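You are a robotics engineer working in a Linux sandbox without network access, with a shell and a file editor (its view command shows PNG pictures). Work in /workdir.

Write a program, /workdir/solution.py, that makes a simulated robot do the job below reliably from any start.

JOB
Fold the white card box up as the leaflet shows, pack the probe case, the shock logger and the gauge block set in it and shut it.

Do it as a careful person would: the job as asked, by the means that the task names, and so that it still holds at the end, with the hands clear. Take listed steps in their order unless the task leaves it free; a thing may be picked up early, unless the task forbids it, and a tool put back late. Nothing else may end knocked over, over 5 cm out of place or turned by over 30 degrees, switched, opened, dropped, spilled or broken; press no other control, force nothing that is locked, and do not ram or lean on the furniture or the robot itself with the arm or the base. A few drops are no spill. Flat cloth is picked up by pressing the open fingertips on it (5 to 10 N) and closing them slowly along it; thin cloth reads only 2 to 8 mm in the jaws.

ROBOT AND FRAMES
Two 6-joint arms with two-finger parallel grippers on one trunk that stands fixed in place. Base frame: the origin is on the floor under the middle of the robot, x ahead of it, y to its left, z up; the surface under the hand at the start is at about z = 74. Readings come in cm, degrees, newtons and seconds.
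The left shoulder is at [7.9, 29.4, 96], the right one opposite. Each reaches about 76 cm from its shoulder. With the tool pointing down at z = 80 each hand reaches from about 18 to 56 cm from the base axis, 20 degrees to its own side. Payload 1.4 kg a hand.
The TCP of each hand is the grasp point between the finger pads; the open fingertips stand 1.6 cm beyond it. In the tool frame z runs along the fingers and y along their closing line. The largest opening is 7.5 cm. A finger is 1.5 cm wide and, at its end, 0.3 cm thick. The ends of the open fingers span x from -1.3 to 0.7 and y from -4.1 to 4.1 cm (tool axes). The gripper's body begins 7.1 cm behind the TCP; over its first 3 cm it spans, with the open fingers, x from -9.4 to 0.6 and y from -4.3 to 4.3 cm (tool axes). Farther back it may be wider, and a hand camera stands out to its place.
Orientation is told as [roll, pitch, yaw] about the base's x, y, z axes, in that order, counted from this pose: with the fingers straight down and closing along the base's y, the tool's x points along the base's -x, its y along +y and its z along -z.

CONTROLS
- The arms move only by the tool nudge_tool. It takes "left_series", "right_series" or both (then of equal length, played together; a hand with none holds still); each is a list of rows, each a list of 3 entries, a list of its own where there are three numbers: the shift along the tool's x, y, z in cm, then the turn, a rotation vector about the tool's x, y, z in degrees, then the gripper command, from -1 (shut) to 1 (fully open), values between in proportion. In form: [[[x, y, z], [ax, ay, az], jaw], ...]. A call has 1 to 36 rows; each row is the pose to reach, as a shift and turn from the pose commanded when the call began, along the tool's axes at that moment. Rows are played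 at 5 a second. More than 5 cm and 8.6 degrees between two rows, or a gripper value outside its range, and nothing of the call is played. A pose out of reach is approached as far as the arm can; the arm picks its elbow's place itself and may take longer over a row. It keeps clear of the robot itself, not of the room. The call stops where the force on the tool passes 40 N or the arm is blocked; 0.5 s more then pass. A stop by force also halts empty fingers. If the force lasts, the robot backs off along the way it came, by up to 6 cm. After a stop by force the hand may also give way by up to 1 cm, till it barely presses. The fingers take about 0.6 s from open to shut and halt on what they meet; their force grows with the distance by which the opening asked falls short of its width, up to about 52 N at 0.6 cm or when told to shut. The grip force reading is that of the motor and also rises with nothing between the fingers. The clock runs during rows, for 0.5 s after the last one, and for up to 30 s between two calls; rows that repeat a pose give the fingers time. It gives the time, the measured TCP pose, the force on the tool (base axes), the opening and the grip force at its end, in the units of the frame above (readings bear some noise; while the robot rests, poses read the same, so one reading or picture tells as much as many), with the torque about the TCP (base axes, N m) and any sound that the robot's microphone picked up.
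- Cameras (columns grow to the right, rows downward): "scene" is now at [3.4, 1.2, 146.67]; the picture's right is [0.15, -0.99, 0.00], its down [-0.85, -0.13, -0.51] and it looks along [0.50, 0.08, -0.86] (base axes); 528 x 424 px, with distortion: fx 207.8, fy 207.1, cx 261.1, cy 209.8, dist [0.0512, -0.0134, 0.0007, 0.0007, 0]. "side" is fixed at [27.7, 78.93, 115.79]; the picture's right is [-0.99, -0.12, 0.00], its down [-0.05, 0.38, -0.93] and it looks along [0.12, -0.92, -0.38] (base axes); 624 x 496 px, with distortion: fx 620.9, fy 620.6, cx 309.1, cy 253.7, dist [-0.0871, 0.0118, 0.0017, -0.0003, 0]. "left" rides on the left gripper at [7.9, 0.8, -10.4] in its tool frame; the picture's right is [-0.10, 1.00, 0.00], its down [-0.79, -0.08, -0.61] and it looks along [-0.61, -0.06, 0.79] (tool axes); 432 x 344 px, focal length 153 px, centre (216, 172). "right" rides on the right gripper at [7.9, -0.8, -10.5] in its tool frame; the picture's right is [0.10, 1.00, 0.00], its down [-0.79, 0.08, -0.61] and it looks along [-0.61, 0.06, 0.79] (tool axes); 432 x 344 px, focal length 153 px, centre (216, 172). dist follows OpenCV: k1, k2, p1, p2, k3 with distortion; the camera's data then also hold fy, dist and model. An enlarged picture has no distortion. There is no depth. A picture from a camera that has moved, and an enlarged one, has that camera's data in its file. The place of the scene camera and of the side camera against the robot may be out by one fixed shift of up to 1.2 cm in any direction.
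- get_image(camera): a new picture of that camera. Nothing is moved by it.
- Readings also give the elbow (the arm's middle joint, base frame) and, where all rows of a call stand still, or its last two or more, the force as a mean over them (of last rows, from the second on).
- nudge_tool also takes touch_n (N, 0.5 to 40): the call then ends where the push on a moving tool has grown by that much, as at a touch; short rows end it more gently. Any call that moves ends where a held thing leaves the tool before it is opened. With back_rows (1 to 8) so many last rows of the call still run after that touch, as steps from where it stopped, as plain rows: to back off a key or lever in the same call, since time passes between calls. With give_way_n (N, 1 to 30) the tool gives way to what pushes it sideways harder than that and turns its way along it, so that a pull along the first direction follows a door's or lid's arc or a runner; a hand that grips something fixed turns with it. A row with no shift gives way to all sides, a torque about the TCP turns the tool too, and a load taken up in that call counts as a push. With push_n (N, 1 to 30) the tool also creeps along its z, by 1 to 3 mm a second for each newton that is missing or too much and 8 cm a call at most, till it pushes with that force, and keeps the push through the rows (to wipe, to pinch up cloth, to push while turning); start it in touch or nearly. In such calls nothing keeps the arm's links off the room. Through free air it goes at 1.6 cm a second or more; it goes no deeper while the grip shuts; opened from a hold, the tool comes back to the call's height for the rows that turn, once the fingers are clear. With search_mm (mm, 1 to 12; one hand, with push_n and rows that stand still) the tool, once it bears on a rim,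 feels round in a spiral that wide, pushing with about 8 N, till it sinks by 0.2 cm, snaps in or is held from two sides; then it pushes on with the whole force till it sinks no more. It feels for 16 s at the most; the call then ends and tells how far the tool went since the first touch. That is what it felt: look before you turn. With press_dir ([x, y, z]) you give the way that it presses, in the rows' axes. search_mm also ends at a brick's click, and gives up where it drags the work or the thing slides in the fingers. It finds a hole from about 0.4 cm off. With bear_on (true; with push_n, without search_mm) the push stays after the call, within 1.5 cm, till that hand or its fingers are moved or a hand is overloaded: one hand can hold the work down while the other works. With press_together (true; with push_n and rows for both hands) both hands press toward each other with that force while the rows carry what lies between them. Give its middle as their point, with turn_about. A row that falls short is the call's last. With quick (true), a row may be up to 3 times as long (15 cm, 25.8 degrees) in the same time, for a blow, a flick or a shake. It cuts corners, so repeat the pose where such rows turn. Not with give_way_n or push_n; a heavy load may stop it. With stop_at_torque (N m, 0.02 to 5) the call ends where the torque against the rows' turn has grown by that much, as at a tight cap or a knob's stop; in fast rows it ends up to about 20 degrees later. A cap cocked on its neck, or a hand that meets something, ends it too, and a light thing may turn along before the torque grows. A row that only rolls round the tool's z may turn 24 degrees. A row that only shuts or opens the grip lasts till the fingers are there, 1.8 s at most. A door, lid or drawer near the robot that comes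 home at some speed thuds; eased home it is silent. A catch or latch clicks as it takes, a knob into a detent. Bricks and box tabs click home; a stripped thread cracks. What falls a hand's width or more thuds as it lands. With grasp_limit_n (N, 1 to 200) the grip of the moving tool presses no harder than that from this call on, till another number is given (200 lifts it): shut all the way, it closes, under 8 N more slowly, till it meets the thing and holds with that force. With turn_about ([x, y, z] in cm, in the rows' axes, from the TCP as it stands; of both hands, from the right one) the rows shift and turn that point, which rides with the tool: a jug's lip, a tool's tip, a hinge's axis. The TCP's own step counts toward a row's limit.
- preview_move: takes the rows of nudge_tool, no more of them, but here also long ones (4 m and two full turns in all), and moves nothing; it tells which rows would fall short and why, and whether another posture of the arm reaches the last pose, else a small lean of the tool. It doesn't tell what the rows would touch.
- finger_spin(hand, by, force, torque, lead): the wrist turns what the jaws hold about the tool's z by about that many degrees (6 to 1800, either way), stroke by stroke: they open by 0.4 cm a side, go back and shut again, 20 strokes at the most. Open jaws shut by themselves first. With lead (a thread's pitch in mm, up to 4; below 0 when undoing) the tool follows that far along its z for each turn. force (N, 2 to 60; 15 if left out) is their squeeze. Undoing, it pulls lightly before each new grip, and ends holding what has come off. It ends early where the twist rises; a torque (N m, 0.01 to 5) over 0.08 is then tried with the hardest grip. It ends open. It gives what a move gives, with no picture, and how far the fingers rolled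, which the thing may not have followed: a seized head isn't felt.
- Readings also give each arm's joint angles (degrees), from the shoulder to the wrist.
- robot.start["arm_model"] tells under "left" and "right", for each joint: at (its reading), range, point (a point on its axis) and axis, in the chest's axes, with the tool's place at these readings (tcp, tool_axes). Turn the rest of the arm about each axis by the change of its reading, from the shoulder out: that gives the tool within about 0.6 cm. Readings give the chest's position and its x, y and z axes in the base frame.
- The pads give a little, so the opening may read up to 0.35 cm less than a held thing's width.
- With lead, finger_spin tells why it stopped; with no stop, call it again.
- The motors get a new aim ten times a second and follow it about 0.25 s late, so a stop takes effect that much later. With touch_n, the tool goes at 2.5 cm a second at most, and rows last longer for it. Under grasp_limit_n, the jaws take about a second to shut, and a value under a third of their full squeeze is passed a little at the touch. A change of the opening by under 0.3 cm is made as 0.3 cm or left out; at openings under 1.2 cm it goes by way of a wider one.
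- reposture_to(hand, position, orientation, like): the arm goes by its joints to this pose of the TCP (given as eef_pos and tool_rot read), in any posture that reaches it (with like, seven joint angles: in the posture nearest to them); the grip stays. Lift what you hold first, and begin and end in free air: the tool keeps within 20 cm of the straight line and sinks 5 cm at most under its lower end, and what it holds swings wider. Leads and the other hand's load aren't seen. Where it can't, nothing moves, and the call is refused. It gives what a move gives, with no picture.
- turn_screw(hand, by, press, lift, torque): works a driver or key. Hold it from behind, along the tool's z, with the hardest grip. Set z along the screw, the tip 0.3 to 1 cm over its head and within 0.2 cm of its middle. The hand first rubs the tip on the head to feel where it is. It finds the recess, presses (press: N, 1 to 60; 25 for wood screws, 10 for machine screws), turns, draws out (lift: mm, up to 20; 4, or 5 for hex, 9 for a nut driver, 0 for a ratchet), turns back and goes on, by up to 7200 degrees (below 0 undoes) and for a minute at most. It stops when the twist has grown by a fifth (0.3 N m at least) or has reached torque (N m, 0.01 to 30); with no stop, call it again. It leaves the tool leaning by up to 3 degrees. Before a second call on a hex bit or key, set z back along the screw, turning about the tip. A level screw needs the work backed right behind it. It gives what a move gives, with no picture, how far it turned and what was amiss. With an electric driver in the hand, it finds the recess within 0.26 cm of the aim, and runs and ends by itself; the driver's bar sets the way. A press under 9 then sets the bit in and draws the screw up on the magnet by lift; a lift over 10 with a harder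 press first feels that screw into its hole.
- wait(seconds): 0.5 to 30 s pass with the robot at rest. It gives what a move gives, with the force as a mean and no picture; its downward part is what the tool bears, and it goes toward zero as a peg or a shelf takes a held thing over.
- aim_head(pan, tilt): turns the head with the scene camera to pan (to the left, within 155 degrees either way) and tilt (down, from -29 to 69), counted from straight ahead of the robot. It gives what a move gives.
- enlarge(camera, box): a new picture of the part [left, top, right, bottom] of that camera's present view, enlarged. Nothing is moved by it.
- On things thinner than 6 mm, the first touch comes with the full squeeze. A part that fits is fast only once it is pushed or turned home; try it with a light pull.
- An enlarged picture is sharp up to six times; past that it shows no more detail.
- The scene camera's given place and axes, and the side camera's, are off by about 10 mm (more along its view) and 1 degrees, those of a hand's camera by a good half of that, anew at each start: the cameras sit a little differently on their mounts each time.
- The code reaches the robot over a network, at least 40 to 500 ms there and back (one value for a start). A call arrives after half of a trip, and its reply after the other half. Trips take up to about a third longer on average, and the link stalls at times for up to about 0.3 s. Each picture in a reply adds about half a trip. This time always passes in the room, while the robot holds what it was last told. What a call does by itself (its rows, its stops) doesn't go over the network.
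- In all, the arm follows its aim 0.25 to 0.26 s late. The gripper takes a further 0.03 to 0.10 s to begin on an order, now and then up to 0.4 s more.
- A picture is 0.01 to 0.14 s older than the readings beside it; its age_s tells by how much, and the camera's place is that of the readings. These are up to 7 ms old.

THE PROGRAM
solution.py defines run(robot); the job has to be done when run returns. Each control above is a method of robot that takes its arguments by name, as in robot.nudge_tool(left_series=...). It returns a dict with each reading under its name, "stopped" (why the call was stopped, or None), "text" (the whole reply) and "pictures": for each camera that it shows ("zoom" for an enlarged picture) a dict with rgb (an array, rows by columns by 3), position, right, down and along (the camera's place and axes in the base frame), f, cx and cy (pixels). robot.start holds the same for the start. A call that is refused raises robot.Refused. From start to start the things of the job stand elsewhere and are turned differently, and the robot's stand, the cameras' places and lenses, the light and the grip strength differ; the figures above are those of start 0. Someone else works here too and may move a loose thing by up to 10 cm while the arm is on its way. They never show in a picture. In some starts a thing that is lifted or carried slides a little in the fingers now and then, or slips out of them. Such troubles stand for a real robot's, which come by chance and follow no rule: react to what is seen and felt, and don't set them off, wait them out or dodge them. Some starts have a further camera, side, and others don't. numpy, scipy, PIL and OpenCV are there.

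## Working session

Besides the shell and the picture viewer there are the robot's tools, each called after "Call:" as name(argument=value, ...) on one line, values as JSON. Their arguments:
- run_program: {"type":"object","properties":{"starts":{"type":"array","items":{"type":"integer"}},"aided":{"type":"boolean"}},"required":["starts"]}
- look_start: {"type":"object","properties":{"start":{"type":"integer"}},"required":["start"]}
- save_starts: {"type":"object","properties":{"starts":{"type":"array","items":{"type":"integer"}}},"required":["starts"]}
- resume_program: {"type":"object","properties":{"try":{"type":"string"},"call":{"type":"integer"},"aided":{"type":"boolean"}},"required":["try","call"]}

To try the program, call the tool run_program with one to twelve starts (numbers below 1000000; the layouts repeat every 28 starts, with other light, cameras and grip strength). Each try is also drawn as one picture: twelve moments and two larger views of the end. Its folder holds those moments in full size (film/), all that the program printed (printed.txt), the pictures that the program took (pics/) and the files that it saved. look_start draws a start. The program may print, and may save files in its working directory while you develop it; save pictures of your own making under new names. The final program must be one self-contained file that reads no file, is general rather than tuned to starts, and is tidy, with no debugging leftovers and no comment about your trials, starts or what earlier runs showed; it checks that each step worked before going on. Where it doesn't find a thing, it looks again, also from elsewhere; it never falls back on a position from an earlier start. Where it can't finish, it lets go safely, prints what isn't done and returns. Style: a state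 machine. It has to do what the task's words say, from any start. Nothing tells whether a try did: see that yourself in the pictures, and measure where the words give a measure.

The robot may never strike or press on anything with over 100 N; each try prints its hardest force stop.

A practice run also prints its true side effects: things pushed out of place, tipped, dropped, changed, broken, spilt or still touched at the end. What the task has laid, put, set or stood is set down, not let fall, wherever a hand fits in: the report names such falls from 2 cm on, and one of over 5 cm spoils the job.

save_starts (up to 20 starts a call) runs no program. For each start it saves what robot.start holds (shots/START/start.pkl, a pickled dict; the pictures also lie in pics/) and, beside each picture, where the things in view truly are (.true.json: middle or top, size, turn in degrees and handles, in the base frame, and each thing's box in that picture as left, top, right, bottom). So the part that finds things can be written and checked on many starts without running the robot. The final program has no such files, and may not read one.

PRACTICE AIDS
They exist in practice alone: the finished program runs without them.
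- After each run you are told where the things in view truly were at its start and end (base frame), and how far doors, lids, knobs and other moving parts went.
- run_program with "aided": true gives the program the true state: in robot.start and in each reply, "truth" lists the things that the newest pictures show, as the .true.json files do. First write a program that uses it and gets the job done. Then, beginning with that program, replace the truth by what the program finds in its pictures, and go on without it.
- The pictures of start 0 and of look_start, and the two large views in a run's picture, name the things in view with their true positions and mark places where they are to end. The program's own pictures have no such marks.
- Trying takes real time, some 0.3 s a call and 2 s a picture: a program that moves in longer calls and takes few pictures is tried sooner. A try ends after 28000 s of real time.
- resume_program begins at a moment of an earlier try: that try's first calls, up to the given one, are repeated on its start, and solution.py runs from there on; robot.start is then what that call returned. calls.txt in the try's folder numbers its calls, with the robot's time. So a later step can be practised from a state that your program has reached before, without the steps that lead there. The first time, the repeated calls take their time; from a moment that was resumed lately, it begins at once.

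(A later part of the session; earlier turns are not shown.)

```bash
cd /workdir && cat src/d_rig.py
```

```text
# ---------------------------------------------------------------- the robot

HANDS = ("left", "right")
OTHER = {"left": "right", "right": "left"}
PARKED = {"left": (22, 46, 100), "right": (18, -54, 100)}
GIVE = vec(0.75, 0.75, 0.72, 4.0, 4.0, 4.0)  # degrees that each soft joint yields to 1 N m


class Arm:
    """What is known of one arm: its kinematics, its last command and its camera's mount."""

    def __init__(self, name, start):
        self.name = name
        chest = rigid(np.array(start["chest axes"]).T, start["chest position"])
        self.chain = Chain(start["arm_model"][name], chest)
        self.note(start)
        self.mount, self.mount_shift = inverse(self.pose) @ camera_pose(start["pictures"][name]), np.zeros(3)
        self.calibrated = False
        self.command, self.asked, self.load = self.pose, self.opening, np.zeros(3)
        self.seen_at = self.q

    def note(self, reply):
        self.pose = from_reading(reply[self.name + "_eef_pos"], reply[self.name + "_tool_rot"])
        rough = np.array(reply[self.name + "_joint angles"])[Chain.JOINTS]
        self.q = self.chain.solve(self.pose, rough, limited=False)[0]
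        self.opening = reply[self.name + "_gripper_width"]
        self.grip = reply[self.name + "_finger_force"]
        self.force = np.array(reply.get(self.name + "_mean force", reply[self.name + "_wrist_force"]))

    def gave_up(self):
        """Whether a hand that should press hard does not: the robot drops its commands after an overload."""
        return self.load @ self.load > 100 and -self.force @ self.load < 0.25 * self.load @ self.load


class Rig:
    """Moves the hands in the box's frame and keeps the estimate up to date from their cameras."""

    FOUND = 0.4  # least merit of a picture that counts

    def __init__(self, robot):
        self.robot = robot
        self.arms = {hand: Arm(hand, robot.start) for hand in HANDS}
        self.estimate = Estimate()
        self.plan = None
        self.clicks = 0
        self.pans = itertools.cycle((-5, -12, 2))

    def call(self, control, **arguments):
        try:
            reply = getattr(self.robot, control)(**arguments)
        except self.robot.Refused as refusal:
            raise Trouble("the robot refused: %s" % refusal) from refusal
        if "left_eef_pos" in reply:
            for arm in self.arms.values():
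                arm.note(reply)
        self.clicks += sum(sounds.count("click") for sounds in re.findall(r"heard:(.*)", reply["text"]))
        return reply

    def wait(self, seconds):
        self.call("wait", seconds=seconds)

    def box(self):
        return self.estimate.box()

    def angle(self, name):
        return self.estimate.angles()[name]

    def error(self, hand):
        return self.estimate.mean[Estimate.ERROR[hand]]

    def tool(self, hand):
        """True pose of a tool in the base frame."""
        arm = self.arms[hand]
        return arm.chain.forward(arm.q + self.error(hand))[0]

    def local(self, hand):
        return inverse(self.box()) @ self.tool(hand)

    def bearing(self, hand, point):
        """Azimuth and distance from a point to an arm's base, in the box frame."""
        way = apply(inverse(self.box()), self.arms[hand].chain.points[0]) - point
        return azimuth_of(way), np.hypot(way[0], way[1])

    # -- seeing

    def hand_view(self, hand, picture):
        arm, other, view = self.arms[hand], self.arms[OTHER[hand]], View(picture)
        view.source = hand
        view.mount = rigid(None, arm.mount_shift) @ arm.mount
        arm.pose = view.reported @ inverse(arm.mount)
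        arm.q = arm.chain.solve(arm.pose, arm.q, limited=False)[0]
        view.camera = self.tool(hand) @ view.mount
        for hull in hand_hulls(arm.opening):
            view.hide(view.mount, hull)
        for hull in hand_hulls(other.opening) + WRIST_HULLS:
            view.hide(view.camera, apply(self.tool(other.name), hull))
        q = arm.q

        def locate(error):
            tool, points, axes = arm.chain.forward(q + error)
            return tool @ view.mount, np.radians([twist(p, a) for p, a in zip(points, axes)])

        view.locate = locate
        return view

    def picture(self, hand):
        return self.hand_view(hand, self.call("get_image", camera=hand)["pictures"][hand])

    def overview(self):
        """The whole work place through the head camera, with both arms out of the way; each time from another angle."""
        self.park(*HANDS)
        self.call("aim_head", pan=next(self.pans), tilt=58)
        view = View(self.call("get_image", camera="scene")["pictures"]["scene"])
        pixels = view.project(view.reported, [(x, y, TABLE) for x in (18, 72) for y in (-58, 42)])[0]
        pixels = np.clip(pixels, 0, view.light.shape[::-1]).astype(int)
        box = [*pixels.min(axis=0).tolist(), *pixels.max(axis=0).tolist()]
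        return View(self.call("enlarge", camera="scene", box=box)["pictures"]["zoom"])

    def calibrate(self, hand):
        """Try to find where a hand's camera sits, from the fingertips in its own picture."""
        arm, sightings = self.arms[hand], []
        view = self.hand_view(hand, self.call("enlarge", camera=hand, box=[136, 96, 296, 224])["pictures"]["zoom"])
        for s in (1, -1):
            pixel = find_apex(view, view.mount, arm.opening, s)
            if pixel is None:
                return
            sightings.append((view, view.mount, finger_apex(arm.opening, s), pixel))
        shift, misfit = mount_shift(sightings)
        if misfit < 0.08:
            arm.mount_shift, arm.calibrated = shift, True

    def fresh_view(self, hand):
        """A new picture; the errors of the joints may have changed with the way that they went since the last."""
        arm, view = self.arms[hand], self.picture(hand)
        travel = np.abs(arm.q - arm.seen_at).max()
        self.estimate.loosen(Estimate.ERROR[hand], Estimate.JOINT_ERROR * min(0.3, 0.08 + travel / 200))
        arm.seen_at = arm.q
        goods = np.any(list(goods_masks(view.rgb).values()), axis=0).astype(np.uint8)
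        view.usable &= 1 - cv2.dilate(cv2.morphologyEx(goods, cv2.MORPH_OPEN, disc(2)), disc(2))
        return view

    def glance(self, hand, unknown=None):
        """Fit the blank to a new picture and give the merit. `unknown` has the angles to try for some creases.

        A picture that disagrees with the readings is taken again, as the arm may still have been swinging."""
        for last in (False, True):
            share, estimate = self.estimate.updated(self.fresh_view(hand), unknown or {})
            arm = self.arms[hand]
            seen = arm.chain.forward(arm.q + estimate.mean[Estimate.ERROR[hand]])[0]
            if last or share > 0.6 and gap(seen, self.tool(hand))[1] < 1.2:
                break
            self.wait(0.5)
        if share > self.FOUND:
            self.estimate = estimate
        return share

    def look(self, hand, unknown=None):
        """Like glance, but the blank has to be found."""
        if self.glance(hand, unknown) <= self.FOUND:
            raise Trouble("the box is not where it was")

    def tell(self, hand, names, shapes):
        """Take up that one of several rough sets of crease angles which a new picture bears out, and give its merit."""
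        self.wait(0.5)
        view, fits = self.fresh_view(hand), []
        for shape in shapes:
            estimate = copy.deepcopy(self.estimate)
            for name, angle in zip(names, shape):
                estimate.expect(name, angle, 7)
            fits.append(estimate.updated(view, {}))
        share, estimate = max(fits, key=lambda fit: fit[0] + 0.1 * (fit is fits[0]))
        DBG("tell %s" % np.round([fit[0] for fit in fits], 2))
        if share <= self.FOUND:
            raise Trouble("the box is not where it was")
        self.estimate = estimate
        return share

    def doubt(self, *names):
        self.estimate.doubtful.update(names)

    def doubts(self, name):
        return name in self.estimate.doubtful

    def disturb(self, shift, turn):
        """The box may have slid by about so much, and what stands of it may have given a little."""
        self.estimate.slack = np.hypot(self.estimate.slack, [shift, shift, turn])
        self.estimate.loosen([i for name, i in Estimate.ANGLE.items() if abs(self.angle(name)) > 5], 1.5)

    # -- moving

    def order(self, hand, pose, force=None, point=TIP):
        """The pose to command for a true pose (base frame) at which `point` pushes with `force`.

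        At the end of its reach the hand leans a little."""
        arm, tip = self.arms[hand], apply(pose, TIP)
        for lean in (0, 4, -4, 8, -8, 14, -14):
            q, miss = arm.chain.posture(turn_about(tip, np.cross(UP, arm.chain.points[0] - tip), lean) @ pose, arm.q)
            if miss < 0.5:
                break
        else:
            raise Trouble("the %s hand cannot reach %s" % (hand, tip.round()))
        pose, points, axes = arm.chain.forward(q)
        if force is not None:
            q = q + GIVE * (np.cross(axes, apply(pose, point) - points) @ force) / 100
        return arm.chain.forward(np.clip(q - self.error(hand), *arm.chain.limits.T))[0]

    def arguments(self, rows):
        """Rows of (commanded pose, opening) as the robot takes them."""
        def row(step, opening):
            return [step[:3, 3].tolist(), rotvec(step[:3, :3]).tolist(), float(np.clip(2 * opening / OPEN - 1, -1, 1))]

        return {hand + "_series": [row(inverse(self.arms[hand].command) @ pose, opening) for pose, opening in series[:36]]
                for hand, series in rows.items()}

    def allows(self, rows):
        """Whether the robot expects to get through these rows."""
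        return "hand would fall short" not in self.call("preview_move", **self.arguments(rows))["text"]

    def play(self, rows, carrying=False, **options):
        """Play rows of (commanded pose, opening) for one or both hands. True if all were reached.

        A stop also takes the push from a hand that holds the work, so that is taken up again. So are
        the rows, if it was only card that slipped from between the fingers."""
        idle, whole = [hand for hand in HANDS if hand not in rows], True
        for _ in range(12):
            count = max(len(series) for series in rows.values())
            rows = {hand: series + series[-1:] * (count - len(series)) for hand, series in rows.items()}
            reply = self.call("nudge_tool", **self.arguments(rows), **options)
            halt = re.search(r"stopped in row (\d+)", reply["text"])
            done = int(halt.group(1)) if halt else min(count, 36)
            for hand, series in rows.items():
                self.arms[hand].command, self.arms[hand].asked = series[min(done, count) - 1]
            wanted = {hand: [(arm.command, arm.asked)] for hand, arm in self.arms.items()}
            fell_short = [hand for hand in HANDS if hand + " hand out of reach" in reply["text"]]
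            dropped = HANDS if reply["stopped"] or any(self.arms[hand].gave_up() for hand in idle) else fell_short
            for hand in dropped:
                self.arms[hand].command = self.arms[hand].pose
            if dropped and (fell_short or carrying or "left the tool" not in reply["text"]):
                if not (whole and set(idle) & set(dropped)):
                    return False
                rows, whole = {hand: self.rows(hand, wanted[hand], 4.0) for hand in idle}, False
            elif dropped:
                rows = {hand: self.rows(hand, wanted[hand] + rows.get(hand, [])[done:], 4.0) for hand in HANDS}
            elif done < count:
                rows = {hand: series[done:] for hand, series in rows.items()}
            else:
                return whole
        return False

    def rows(self, hand, waypoints, step):
        """Short rows along straight lines through (commanded pose, opening) waypoints."""
        arm, series = self.arms[hand], []
        last, width = arm.command, arm.asked
        for pose, opening in waypoints:
            opening = width if opening is None else opening
            distance, angle = gap(last, pose)
            count = int(max(1, np.ceil(distance / step), np.ceil(angle / min(8.0, 4 * step))))
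            series += [(blend(last, pose, k / count), width + (opening - width) * k / count)
                       for k in range(1, count + 1)]
            last, width = pose, opening
        return series

    def move(self, hand, stops, step=3.0, **options):
        """Move through stops of (true pose in the box frame, opening[, force, point that pushes])."""
        return self.move_both({hand: stops}, step, **options)

    def move_both(self, stops, step=3.0, **options):
        box, rows = self.box(), {}
        for hand, series in stops.items():
            waypoints = [(self.order(hand, box @ pose, *([box[:3, :3] @ load[0], *load[1:]] if load else [])), opening)
                         for pose, opening, *load in series]
            rows[hand] = self.rows(hand, waypoints, step)
            self.arms[hand].load = box[:3, :3] @ series[-1][2] if series[-1][2:] else np.zeros(3)
        return self.play(rows, **options)

    def journey(self, hand, goal, opening, height, aside=(0, 0, 0)):
        """Rows up to a height, across and down to a pose (base frame), the wrist turning as its joints can."""
        arm, goal = self.arms[hand], self.order(hand, goal)
        arm.load = np.zeros(3)
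        if gap(arm.command, arm.pose)[0] > 1.5:
            self.trim(hand)
        start, end = (raised(pose, max(0.0, TABLE + height - apply(pose, TIP)[2]))
                      for pose in (rigid(None, aside) @ arm.pose, goal))
        if gap(start, end)[0] < 6 and gap(start, end)[1] < 30:
            return self.eased(hand, self.rows(hand, [(goal, opening)], 3.0))
        first = arm.chain.posture(start, arm.q)[0]
        last = arm.chain.posture(end, first)[0]
        waypoints = []
        for share in np.linspace(0, 1, 2 + int(np.abs(last - first).max() / 25)):
            q = first + share * (last - first)
            pose = rigid(arm.chain.forward(q)[0][:3, :3], start[:3, 3] + share * (end - start)[:3, 3])
            q = np.clip(arm.chain.solve(pose, q)[0], *(arm.chain.limits + (2, -2)).T)
            waypoints.append((arm.chain.forward(q)[0], opening if share else None))
        return self.eased(hand, self.rows(hand, waypoints + [(goal, opening)], 4.0))

    def eased(self, hand, rows):
        """The same rows with a gentle end, so that the arm does not swing."""
        before, (goal, opening) = rows[-2][0] if rows[1:] else self.arms[hand].command, rows[-1]
        return rows[:-1] + [(blend(before, goal, share), opening) for share in (0.55, 0.85, 1)]

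    def travel(self, hand, pose, opening, height=11.0):
        """Go through free air to a pose in the box frame, and come to rest there."""
        for _ in range(2):
            if self.play({hand: self.journey(hand, self.box() @ pose, opening, height)}, grasp_limit_n=200):
                return self.trim(hand)
        raise Trouble("the %s hand was held up on its way" % hand)

    def park(self, *hands):
        """Take lifted hands away from each other and out to their sides."""
        goals = {hand: aim(PARKED[hand], -UP, (-1, 0, 0)) for hand in hands}
        rows = {hand: self.journey(hand, goal, OPEN, 13.0, (0, 7 * np.sign(goal[1, 3]), 0))
                for hand, goal in goals.items() if gap(self.tool(hand), goal)[0] > 4}
        if rows and not self.play(rows, grasp_limit_n=200):
            raise Trouble("a hand was held up on its way back")

    def let_go(self, hand, opening=None, height=8.0):
        """Take the load off a hand, open it and lift it."""
        pose, opening = self.local(hand), opening or self.arms[hand].opening
        self.move(hand, [(pose, opening)] * 3 + [(raised(pose, height), opening)], 2.0, grasp_limit_n=200)

    def trim(self, hand):
        """In free air the arm rests close to its command: take that for the command."""
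        arm = self.arms[hand]
        for last in (False, True):
            lag = arm.chain.solve(arm.command, arm.q, limited=False)[0] - arm.q
            if last or np.abs(lag).max() < 0.6:
                break
            DBG("lag %s" % lag.round(1), False)
            self.wait(0.5)
        arm.command = arm.chain.forward(arm.q + np.clip(lag, -0.2, 0.2))[0]

    def reaches(self, hand, poses, margin=4.0):
        """Whether an arm can take these poses (base frame) with its joints off their ends."""
        chain, q = self.arms[hand].chain, self.arms[hand].q
        for pose in poses:
            q, miss = chain.posture(pose, q)
            if miss > 0.2 or np.abs(q[:, None] - chain.limits).min() < margin or q[2] < 20:
                return False
        return True
```

```bash
cd /workdir && cat src/c_vision.py src/c_world.py
```

```text
# ---------------------------------------------------------------- pictures

def camera_pose(picture):
    u, _, v = np.linalg.svd(np.array([picture["right"], picture["down"], picture["along"]]).T)
    return rigid(u @ v, picture["position"])


class View:
    """One pinhole picture. `tone` holds the logarithms of its brightness and its blueness."""

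    def __init__(self, picture):
        self.rgb = np.asarray(picture["rgb"]).astype(np.float32)
        self.f, self.centre = picture["f"], vec(picture["cx"], picture["cy"]) - 0.5
        self.reported = camera_pose(picture)
        smooth = cv2.GaussianBlur(self.rgb, (0, 0), 0.5)
        self.light = smooth.mean(axis=2)
        self.tone = np.dstack([np.log(self.light + 8), 2.5 * np.log((smooth[..., 2] + 8) / (smooth[..., 0] + 8))])
        self.usable = np.zeros(self.light.shape, np.uint8)
        self.usable[3:-3, 3:-3] = 1
        self.panels = list(PANELS)

    def project(self, camera, points):
        """Pixels and depths of points given in the frame that `camera` is given in."""
        local = (np.asarray(points, float) - camera[:3, 3]) @ camera[:3, :3]
        depth = np.maximum(local[..., 2], 1e-3)
        return self.centre + self.f * local[..., :2] / depth[..., None], local[..., 2]

    def rays(self, camera, pixels):
        flat = (np.asarray(pixels, float) - self.centre) / self.f
        return np.concatenate([flat, np.ones(flat.shape[:-1] + (1,))], axis=-1) @ camera[:3, :3].T

    def hide(self, camera, hull):
        """Mark the picture of a convex body as unusable."""
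        pixels, depth = self.project(camera, hull)
        if np.all(depth > 0.5):
            outline = cv2.convexHull(np.clip(pixels, -4000, 4000).round().astype(np.int32))
            cv2.fillConvexPoly(self.usable, outline, 0)
            cv2.polylines(self.usable, [outline], True, 0, 5)

    @staticmethod
    def sample(image, pixels):
        pixels = pixels.astype(np.float32)
        return cv2.remap(image, pixels[..., 0], pixels[..., 1], cv2.INTER_LINEAR, borderValue=0)


def hand_hulls(opening):
    """Convex bodies (tool frame) that cover the fingers and the gripper's body."""
    half = max(4.5, opening / 2 + 2.7)
    hulls = [np.array([(x, y, z) for x, z in ((-0.5, -5.6), (-9.6, -4.2), (-9.6, -9), (-1.5, -9))
                       for y in (-half, half)])]
    for s in (1, -1):
        sections = ((0.7, 1.7, 0.35), (-0.6, 1.7, 0.35), (0.7, -5.6, 2.5), (-9.4, -4.2, 1.0), (-6, -5.6, 2.5))
        hulls.append(np.array([(x, s * (opening / 2 + t), z) for x, z, thick in sections for t in (0, thick)]))
    return hulls


WRIST_HULLS = [np.array([(x, y, z) for x in xs for y in (-half, half) for z in zs])
               for xs, half, zs in (((-8, 0), 4, (-9, -24)), ((0, 10), 2, (-10.5, -14)))]


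class Edges:
    """The card's outlines as one picture should show them, matched across each edge."""

    STEP = 2 / 3
    HALF = 6
    SAMPLES = edge_samples(0.55)

    def __init__(self, view, camera, angles, reach, only):
        chosen = np.isin(self.SAMPLES[0], only)
        names, points, ways = (a[chosen] for a in self.SAMPLES)
        poses = panel_poses(angles)
        for name in set(names):
            own, pose = names == name, poses[name]
            points[own, 2] = CARD * (apply(inverse(pose), camera[:3, 3])[2] > CARD / 2)
            points[own], ways[own] = apply(pose, points[own]), ways[own] @ pose[:3, :3].T
        pixels, depth = view.project(camera, points)
        along = view.project(camera, points + 0.1 * ways)[0] - pixels
        length = np.linalg.norm(along, axis=1)
        normals = np.c_[along[:, 1], -along[:, 0]] / np.maximum(length, 1e-9)[:, None]
        across = self.STEP * np.arange(-self.HALF, self.HALF + 1) + 0.02
        strips = pixels[:, None] + across[:, None] * normals[:, None]
        keep = np.flatnonzero((depth > 2) & (length > 0.12) & view.sample(view.usable, strips).all(axis=1))
        met, tone = cast(poses, camera[:3, 3], view.rays(camera, strips[keep]).reshape(-1, 3))
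        met, tone = met.reshape(-1, len(across)), tone.reshape(-1, len(across), 2)
        contrast = np.linalg.norm(np.ptp(tone[:, self.HALF - 2:self.HALF + 3], axis=1), axis=1)
        seen = (met[:, self.HALF] > depth[keep] - 0.5) & (contrast > 0.25)
        keep, pattern = keep[seen], tone[seen]
        self.names, self.points, self.pixels = names[keep], points[keep], pixels[keep]
        self.normals, self.depth = normals[keep], depth[keep]
        plain = (pattern[..., 0].max(axis=1) < -0.2) & ~np.all(pattern == np.float32(CUT_TONE), axis=2).any(axis=1)
        self.weights = np.minimum(1.0, length[keep] * 4) * np.where(plain, 0.4, 1.0)
        self.reach = int(reach / self.STEP)
        self.scores = np.zeros((len(keep), 2 * self.reach + 1), np.float32)
        if len(keep):
            self.polarity = 2 * (pattern[:, :3, 0].mean(axis=1) - pattern[:, -3:, 0].mean(axis=1))
            self.match(view, cv2.GaussianBlur(pattern, (7, 1), 1.2, borderType=cv2.BORDER_REPLICATE))

    def match(self, view, pattern):
        """Score from 0 to 1 of each edge point for each shift along its normal."""
        across = self.STEP * np.arange(-self.HALF - self.reach, self.HALF + self.reach + 1)
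        strips = self.pixels[:, None] + across[:, None] * self.normals[:, None]
        along = self.normals[:, None, ::-1] * (1.5, -1.5)

        def windows(profiles):
            return np.lib.stride_tricks.sliding_window_view(profiles, pattern.shape[1], axis=1)

        tone = windows(sum(view.sample(view.tone, strips + k * along) for k in (-1, 0, 1)) / 3)
        pattern = pattern - pattern.mean(axis=1, keepdims=True)
        energy = np.sum(pattern ** 2, axis=1)[:, None] + 1e-6
        total = energy.sum(axis=2)
        response = np.einsum("nsck,nkc->nsc", tone, pattern)
        likeness = response / np.sqrt(energy * pattern.shape[1]) / (tone.std(axis=3) + 0.012)
        self.response = response.sum(axis=2) / total
        self.weights = self.weights * np.clip(total[:, 0] / 1.2, 0.2, 1)
        self.scores = (np.clip(np.sum(likeness * energy, axis=2) / total, 0, 1) ** 2
                       * np.clip((self.response - 0.15) / 0.3, 0, 1)
                       * windows(view.sample(view.usable, strips)).all(axis=2))

    def best(self, spread):
        """The likeliest shift (pixels) of each point within about `spread`, and its score."""
        shifts = self.STEP * np.arange(-self.reach, self.reach + 1)
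        rows = np.arange(len(self.scores))
        k = np.clip((self.scores * np.exp(-0.5 * (shifts / spread) ** 2)).argmax(axis=1), 2, len(shifts) - 3)
        k += np.argmax([self.response[rows, k + d] for d in (-1, 0, 1)], axis=0) - 1
        a, b, c = (self.response[rows, k + d] for d in (-1, 0, 1))
        fine = np.clip(0.5 * (c - a) / np.maximum(2 * b - a - c, 1e-6), -1, 1)
        return shifts[k] + self.STEP * fine, self.scores[rows, k]

    def agreement(self):
        """Score of each point where the model has it."""
        return self.scores[:, self.reach - 1:self.reach + 2].max(axis=1)


class Estimate:
    """Kalman estimate of the box's place, its crease angles and the errors of the arms' joints."""

    BOX = np.arange(3)
    ANGLE = {name: 3 + i for i, name in enumerate(HINGES)}
    ERROR = {"left": np.arange(17, 23), "right": np.arange(23, 29)}
    BLOOM = 29
    JOINT_ERROR = vec(0.7, 1.0, 1.0, 2.5, 2.5, 2.5)

    def __init__(self):
        self.mean = np.zeros(30)
        self.cov = np.diag(np.r_[[0.1] * 3, [0.3] * 14, self.JOINT_ERROR, self.JOINT_ERROR, 0.3] ** 2)
        self.slack = np.zeros(3)  # how far the box may have slid since it was last seen
        self.doubtful = set()  # creases that were worked on since then
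        self.random = np.random.default_rng(0)

    def box(self, mean=None):
        x, y, yaw = (self.mean if mean is None else mean)[self.BOX]
        return planar(x, y, TABLE, yaw)

    def angles(self, mean=None):
        return {name: (self.mean if mean is None else mean)[i] for name, i in self.ANGLE.items()}

    def loosen(self, indices, spread):
        self.cov[indices, indices] += np.square(spread)

    def expect(self, name, angle, spread):
        i = self.ANGLE[name]
        self.mean[i], self.cov[i, :], self.cov[:, i] = angle, 0, 0
        self.cov[i, i] = spread ** 2
        self.doubtful.discard(name)

    def trusted(self):
        return [name for name in PANELS if not self.doubtful.intersection(lineage(name))]

    def edges(self, view, mean, reach, only=None):
        camera = view.locate(mean[self.ERROR[view.source]])[0]
        return Edges(view, inverse(self.box(mean)) @ camera, self.angles(mean), reach, only or view.panels)

    def jacobian(self, view, mean, edges):
        """Pixels that each edge point moves along its normal for a unit of each unknown."""
        camera, twists = view.locate(mean[self.ERROR[view.source]])
        box, degree = self.box(mean), np.pi / 180
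        points = apply(box, edges.points)
        flat = (edges.pixels - view.centre) / view.f
        pull = np.c_[edges.normals, -np.sum(edges.normals * flat, axis=1)] @ camera[:3, :3].T
        pull *= (view.f / edges.depth)[:, None]
        wrench = np.c_[pull, np.cross(points, pull)]
        jac = np.zeros((len(points), len(mean)))
        jac[:, :2] = pull[:, :2]
        jac[:, 2] = wrench @ twist(box[:3, 3], UP) * degree
        poses = panel_poses(self.angles(mean))
        for name, i in self.ANGLE.items():
            point, axis = crease(name)
            pose = box @ poses[name]
            rides = np.isin(edges.names, riders(name))
            jac[rides, i] = wrench[rides] @ twist(apply(pose, point), pose[:3, :3] @ axis) * degree
        jac[:, self.ERROR[view.source]] = -wrench @ twists.T
        jac[:, self.BLOOM] = edges.polarity
        return jac

    def search(self, view, mean, cov, reach=24):
        """Coarse fit: draw states from the prior and keep narrowing on those that score best."""
        edges = self.edges(view, mean, reach)
        if len(edges.names) < 20:
            return mean
        values, vectors = np.linalg.eigh(cov)
        root = vectors * np.sqrt(np.maximum(values, 0))
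        jac = self.jacobian(view, mean, edges) @ root / edges.STEP
        _, strength, ways = np.linalg.svd(jac, full_matrices=False)
        ways = ways[strength > 0.7 * np.sqrt(len(jac))]
        if not len(ways):
            return mean
        jac, rows = (jac @ ways.T).astype(np.float32), np.arange(len(jac))
        centre, shape = np.zeros(len(ways)), np.eye(len(ways))
        for blur in (5.0, 4.0, 3.0, 2.0, 1.5):
            scores = cv2.GaussianBlur(edges.scores, (31, 1), blur, borderType=cv2.BORDER_CONSTANT)
            scores[:, [0, -1]] = 0
            draws = centre + self.random.standard_normal((800, len(ways))) @ shape.T
            index = np.clip(draws.astype(np.float32) @ jac.T + edges.reach + 0.5, 0, 2 * edges.reach)
            total = scores[rows, index.astype(int)] @ edges.weights - 0.25 * np.sum(draws ** 2, axis=1)
            elite = draws[np.argsort(-total)[:30]]
            centre = elite.mean(axis=0)
            shape = np.linalg.cholesky(0.9 * np.cov(elite.T).reshape(shape.shape) + 0.1 * shape @ shape.T)
        return mean + root @ ways.T @ centre

    def refine(self, view, mean, prior, cov, spreads=(6.0, 3.0, 1.5, 1.0)):
        """Robust least squares from `mean` on. Gives the state, its covariance and the last edges."""
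        information = np.linalg.inv(cov)
        for spread in spreads:
            edges = self.edges(view, mean, 2 * spread + 2)
            if len(edges.names) < 20:
                return prior, cov, edges
            jac = self.jacobian(view, mean, edges)
            shifts, scores = edges.best(spread * 1.5)
            step = np.zeros(len(mean))
            for _ in range(5):
                weights = 0.5 * edges.weights * scores / (1 + ((shifts - jac @ step) / (0.6 * spread)) ** 2) ** 2
                normal = information + jac.T @ (weights[:, None] * jac)
                step = np.linalg.solve(normal, jac.T @ (weights * shifts) + information @ (prior - mean))
            mean = mean + step
        return mean, np.linalg.inv(normal), edges

    def scan(self, view, mean, unknown):
        """The angles of some creases, out of those to be tried, at which their panels match the picture best."""
        def score(angles):
            trial = mean.copy()
            trial[[self.ANGLE[name] for name in unknown]] = angles
            edges = self.edges(view, trial, 2, [panel for name in unknown for panel in riders(name)])
            return np.sum(edges.weights * (edges.agreement() - 0.3))

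        return dict(zip(unknown, max(itertools.product(*unknown.values()), key=score)))

    def widened(self, factor):
        cov = self.cov.copy()
        cov[self.BOX, self.BOX] += (factor * self.slack) ** 2
        return cov

    def place(self, view):
        """Fit the view's panels; where the box may have slid, try other places until one fits."""
        around = [(np.cos(a), np.sin(a)) for a in np.arange(8) * np.pi / 4]
        offsets = [(0, 0)] + [(r * x, r * y) for r in (2.5, 5.0) for x, y in around if self.slack[0] > 0.4]
        best = (-np.inf, 0.0, self.mean)
        for offset in offsets:
            mean = self.mean.copy()
            mean[:2] += self.slack[:2] * offset
            mean, _, edges = self.refine(view, self.search(view, mean, self.widened(1)), self.mean, self.widened(3))
            share, amount = merit(edges)
            if share * amount > best[0]:
                best = (share * amount, share, mean)
            if best[1] > 0.8 and best[0] > 50:
                break
        return best[2]

    def fit(self, view, unknown):
        """The merit of a fit to a picture, the new estimate that it gives, and how far that is from this one."""
        new = copy.deepcopy(self)
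        new.doubtful |= set(unknown)
        view.panels = new.trusted()
        mean = new.place(view)
        for name, angle in new.scan(view, mean, unknown).items() if unknown else ():
            new.expect(name, angle, 6.0)
            mean[self.ANGLE[name]] = angle
        view.panels = new.trusted()
        prior, own = new.widened(3), np.r_[self.BOX, self.ERROR[view.source]]
        new.mean, new.cov, edges = new.refine(view, mean, new.mean, prior, (4.0, 2.5, 1.5, 1.0) if unknown else (1.5, 1.0))
        new.slack = np.zeros(3)
        step = (new.mean - self.mean)[own]
        return merit(edges)[0], new, step @ np.linalg.solve(prior[np.ix_(own, own)], step)

    def updated(self, view, unknown):
        """The merit and the new estimate for a picture, if need be of a blank that was moved."""
        share, new, surprise = self.fit(view, unknown)
        if (share < 0.82 or surprise > 10) and self.slack[0] < 1.5:
            loose = copy.copy(self)
            loose.slack = vec(1.5, 1.5, 4)
            moved = loose.fit(view, unknown)
            if moved[0] > max(0.65, share + (0.08 if surprise < 10 else -0.02)):
                return moved[:2]
        return share, new


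def twist(point, axis):
    """Motion of a unit turn (one radian) about an axis through a point."""
    return np.r_[np.cross(point, axis), axis]


def merit(edges):
    """Share of the expected edges that the picture bears out, and their amount."""
    found = np.sum(edges.weights * (edges.agreement() > 0.35))
    return found / (np.sum(edges.weights) + 5.0), found


def finger_apex(opening, s):
    """The corner of a fingertip (tool frame) that stands out in the hand's own camera."""
    return vec(0.5, s * (opening / 2 + 0.12), 1.6)


def find_apex(view, mount, opening, s):
    """Pixel of the end of one dark finger against a lighter ground, or None."""
    apex = finger_apex(opening, s)
    (guess, behind), depth = view.project(mount, [apex, apex + vec(-0.5, s * 0.12, -1.0)])
    forward = unit(guess - behind)
    scale = view.f / depth[0]
    a, b = np.meshgrid(np.arange(-1.3, 1.3, 0.02), np.arange(-1.6, 1.4, 0.02))
    pixels = guess + scale * (b[..., None] * forward + a[..., None] * vec(forward[1], -forward[0]))
    patch = view.sample(view.light, pixels)
    dark, ground = np.percentile(patch[:25], 10), np.percentile(patch[-50:], 30)
    if ground < 1.6 * dark + 10:
        return None
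    _, labels = cv2.connectedComponents((patch < (dark + ground) / 2 + 3).astype(np.uint8))
    sizes = np.bincount(labels[:10].ravel(), minlength=2)
    rows, columns = np.nonzero(labels == 1 + sizes[1:].argmax())
    if len(rows) < 300 or rows.max() > len(patch) - 5:
        return None
    end = rows >= rows.max() - 6
    return pixels[rows.max(), int(round(columns[end].mean()))]


def mount_shift(sightings):
    """Shift of a hand camera in the tool frame that brings the fingertips to where they are seen."""
    rows, sides = [], []
    for view, mount, apex, pixel in sightings:
        ray = unit(view.rays(mount, pixel))
        rows.append(np.eye(3) - np.outer(ray, ray))
        sides.append(rows[-1] @ (apex - mount[:3, 3]))
    rows, sides = np.vstack(rows + [0.05 * np.eye(3)]), np.concatenate(sides + [np.zeros(3)])
    shift = np.linalg.lstsq(rows, sides, rcond=None)[0]
    return shift, np.abs(rows @ shift - sides)[:-3].max()



# ---------------------------------------------------------------- the table from above

GOODS = {"gauge block set": (7.0, 4.6, 1.9), "shock logger": (7.5, 4.2, 2.0), "probe case": (11.5, 3.4, 2.0)}


def goods_masks(rgb):
    """Where a picture shows the colour of each of the goods, once its colour cast is taken out."""
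    pixels = rgb[::3, ::3].reshape(-1, 3) + 1
    pixels = pixels[(pixels.min(axis=1) > 90) & (pixels.max(axis=1) < 250)]
    white = np.ones(3, np.float32)
    if len(pixels) > 100:
        warmth = np.log(pixels[:, 0] / pixels[:, 2])
        grey = pixels[np.abs(warmth - np.percentile(warmth[warmth > -0.2], 15)) < 0.06]
        white = np.median(grey / grey[:, 1:2], axis=0).astype(np.float32)
    hue, saturation, value = cv2.split(cv2.cvtColor(cv2.GaussianBlur(rgb, (0, 0), 0.6) / white, cv2.COLOR_RGB2HSV))
    strong = saturation * value > 16
    blue = (np.abs(hue - 220) < 24) & (saturation > 0.22)
    return {"gauge block set": strong & (np.abs(wrap(hue + 2)) < 14) & (saturation > 0.22),
            "shock logger": strong & (hue > 41) & (hue < 75) & (saturation > 0.22),
            "probe case": spread_from(strong & blue, blue & (saturation * value > 7))}


def spread_from(seeds, mask):
    """The connected parts of a mask that hold some of the seeds."""
    count, labels = cv2.connectedComponents(cv2.morphologyEx(mask.astype(np.uint8), cv2.MORPH_OPEN, disc(1)))
    return (np.bincount(labels[seeds], minlength=count) > 10)[labels] & (labels > 0)


def disc(cells):
    return cv2.getStructuringElement(cv2.MORPH_ELLIPSE, (2 * cells + 1, 2 * cells + 1))


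def depth_in(mask):
    return np.minimum(cv2.distanceTransform(mask.astype(np.uint8), cv2.DIST_L2, 5), 100)


def slab_corners(angles):
    """The corners of each convex piece of the card, in the box frame."""
    poses = panel_poses(angles)
    return [apply(poses[piece.panel], np.c_[piece.corners, np.full(len(piece.corners), CARD)]) for piece in PIECES]


class Plan:
    """A picture of the head camera redrawn on a grid of the table's plane, and sorted into wood and pale."""

    CELL = 0.4
    ORIGIN = vec(4.0, -76.0)
    SHAPE = (210, 340)

    def __init__(self, view):
        camera = view.reported
        self.view, self.eye = view, camera[:3, 3]
        self.offset = np.zeros(2)
        grid = self.ORIGIN + self.CELL * np.stack(np.indices(self.SHAPE), axis=-1)
        pixels = view.project(camera, np.dstack([grid, np.full(self.SHAPE, TABLE)]))[0]
        self.rgb = view.sample(cv2.GaussianBlur(view.rgb, (0, 0), 0.8), pixels)
        self.seen = view.sample(view.usable, pixels) > 0
        r, g, b = self.rgb.transpose(2, 0, 1)
        warmth, hue = np.log((r + 3) / (b + 3)), (g - b) / np.maximum(r - b, 1)
        sample = self.seen & (np.abs(grid - (42, -15)) < (16, 40)).all(axis=2) & (r > 60)
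        if sample.sum() < 500:
            raise Trouble("the table is not in view")
        sample &= warmth > np.percentile(warmth[sample], 85) - 0.15
        typical, bright = np.median(warmth[sample]), np.median(r[sample])
        self.wood = self.seen & (np.abs(warmth - typical - 0.06) < 0.24) & (hue > 0.3) & (r > 0.42 * bright)
        self.pale = self.seen & (warmth < typical - 0.2) & (warmth > typical - 0.7) & (r > 0.7 * bright)

    def cells(self, points):
        return (np.asarray(points)[..., :2] - self.ORIGIN) / self.CELL

    def shadow(self, box, angles):
        """Outlines (in cells) on the table's plane of what the card hides from the camera."""
        outlines = []
        for corners in slab_corners(angles):
            ray = apply(box, corners) - self.eye
            outlines.append(self.cells(self.eye + ray * (TABLE - self.eye[2]) / ray[:, 2:]))
        return outlines

    @staticmethod
    def draw(outlines, shape):
        image = np.zeros(shape, np.uint8)
        for outline in outlines:
            cv2.fillConvexPoly(image, np.round(16 * outline[:, ::-1]).astype(np.int32), 1, shift=4)
        return image

    def find(self, angles, near, radius):
        """A score up to 1, and the place (x, y, yaw) round `near` at which the blank's outline has it."""
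        half, best = 100, (-np.inf, None)
        evidence = np.pad(np.float32(0.5 * (self.pale * 1.0 + self.seen) - 1.5 * self.wood), half)
        close = np.linalg.norm(np.stack(np.indices(self.SHAPE), axis=-1) - self.cells(near), axis=2) < radius / self.CELL
        for yaw in np.arange(20.0, 161.0, 3.0):
            box = planar(near[0], near[1], TABLE, yaw)
            inside = self.draw([cells - self.cells(near) + half for cells in self.shadow(box, angles)],
                               (2 * half + 1,) * 2)
            ring = cv2.dilate(inside, disc(4)) - inside
            pattern = (0.5 * inside / inside.sum() - 0.5 * ring / ring.sum()).astype(np.float32)
            _, score, _, (j, i) = cv2.minMaxLoc(close * cv2.matchTemplate(evidence, pattern, cv2.TM_CCORR))
            if score > best[0]:
                best = (score, np.r_[self.ORIGIN + self.CELL * vec(i, j), yaw])
        return best

    def chart(self, box, angles):
        """Measure for each cell how far it is from the tray, from other things and from the table's edge."""
        card = cv2.dilate(self.draw(self.shadow(box, angles), self.SHAPE), disc(2)) > 0
        wood = cv2.morphologyEx(self.wood.astype(np.uint8), cv2.MORPH_OPEN, disc(2))
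        _, labels, stats, _ = cv2.connectedComponentsWithStats(wood | card)
        own = wood & (labels == 1 + stats[1:, cv2.CC_STAT_AREA].argmax())
        top = cv2.fillConvexPoly(np.zeros(self.SHAPE, np.uint8), cv2.convexHull(cv2.findNonZero(own)), 1)
        things = cv2.erode(top, disc(3)) & ~self.wood & ~card & self.seen
        things = cv2.morphologyEx(things, cv2.MORPH_OPEN, disc(2))
        _, labels = cv2.connectedComponents(things)
        coloured = np.any(list(goods_masks(self.rgb).values()), axis=0) & (things > 0)
        tray = np.isin(labels, np.flatnonzero(np.bincount(labels[coloured], minlength=1) > 40)).astype(np.uint8)
        if tray.any():
            corners = cv2.boxPoints(cv2.minAreaRect(cv2.findNonZero(tray)))
            cv2.fillConvexPoly(tray, corners.round().astype(np.int32), 1)
        self.maps = {name: self.CELL * (depth_in(free) - depth_in(~free))
                     for name, free in (("tray", tray == 0), ("tall", (things == 0) | (tray > 0)), ("edge", top > 0))}

    def clearance(self, name, points):
        cells = self.cells(points[..., :2] + self.offset).round().astype(int)
        cells = np.clip(cells, 0, np.array(self.SHAPE) - 1)
        return self.maps[name][cells[..., 0], cells[..., 1]]

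    def goods(self):
        """The places of those of the goods that the picture shows."""
        places = {name: sight_goods(self.view, self.view.reported, name) for name in GOODS}
        return {name: place - (*self.offset, 0) for name, place in places.items() if place is not None}


def on_level(view, camera, pixels, height):
    """Where the rays through these pixels come down to a height."""
    rays = view.rays(camera, pixels)
    return camera[:3, 3] + rays * (height - camera[2, 3]) / np.minimum(rays[:, 2:], -0.01)


def sight_goods(view, camera, name):
    """Place (x, y, azimuth) of one of the goods lying flat, from the outline of its colour; or None.

    Glare may cut the colour into patches, so those that lie close together count as one."""
    mask = cv2.morphologyEx(goods_masks(view.rgb)[name].astype(np.uint8) & view.usable, cv2.MORPH_CLOSE, disc(3))
    _, labels, stats, middles = cv2.connectedComponentsWithStats(cv2.morphologyEx(mask, cv2.MORPH_OPEN, disc(1)))
    size, areas = np.array(GOODS[name]), stats[1:, cv2.CC_STAT_AREA]
    middles = on_level(view, camera, middles[1:], TABLE + CARD + size[2])
    corners = (np.array(list(np.ndindex(2, 2, 2))) - (0.5, 0.5, 0)) * size
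    ways = np.array([heading(azimuth)[:2] for azimuth in range(0, 360, 10)])
    free = cv2.erode(view.usable, disc(3))
    for patch in np.argsort(-areas)[:3]:
        near = (np.linalg.norm(middles - middles[patch], axis=1) < 0.9 * size[0]) & (areas > 0.03 * areas[patch])
        hull = cv2.convexHull(cv2.findNonZero(np.isin(labels, 1 + np.flatnonzero(near)).astype(np.uint8)))[:, 0]
        if view.rays(camera, hull)[:, 2].max() > -0.1:
            continue
        top = on_level(view, camera, hull, TABLE + CARD + size[2])
        centre, sides, turn = cv2.minAreaRect(top[:, :2].astype(np.float32))
        farthest = hull[(hull @ ways.T).argmax(axis=0)]
        open_ways = free[farthest[:, 1], farthest[:, 0]] > 0
        scale = view.f / np.linalg.norm(top.mean(axis=0) - camera[:3, 3])

        def misfit(place):
            pixels = view.project(camera, apply(planar(place[0], place[1], TABLE + CARD, place[2]), corners))[0]
            beyond = ((pixels @ ways.T).max(axis=0) - np.sum(farthest * ways, axis=1) - 0.5) / scale
            return np.where(open_ways, beyond, np.minimum(beyond, 0))

        fit = least_squares(misfit, [*centre, turn + 90 * (sides[1] > sides[0])], loss="soft_l1", f_scale=0.15)
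        if open_ways.mean() > 0.4 and np.abs(fit.fun).mean() < 0.6:
            return fit.x
    return None
```

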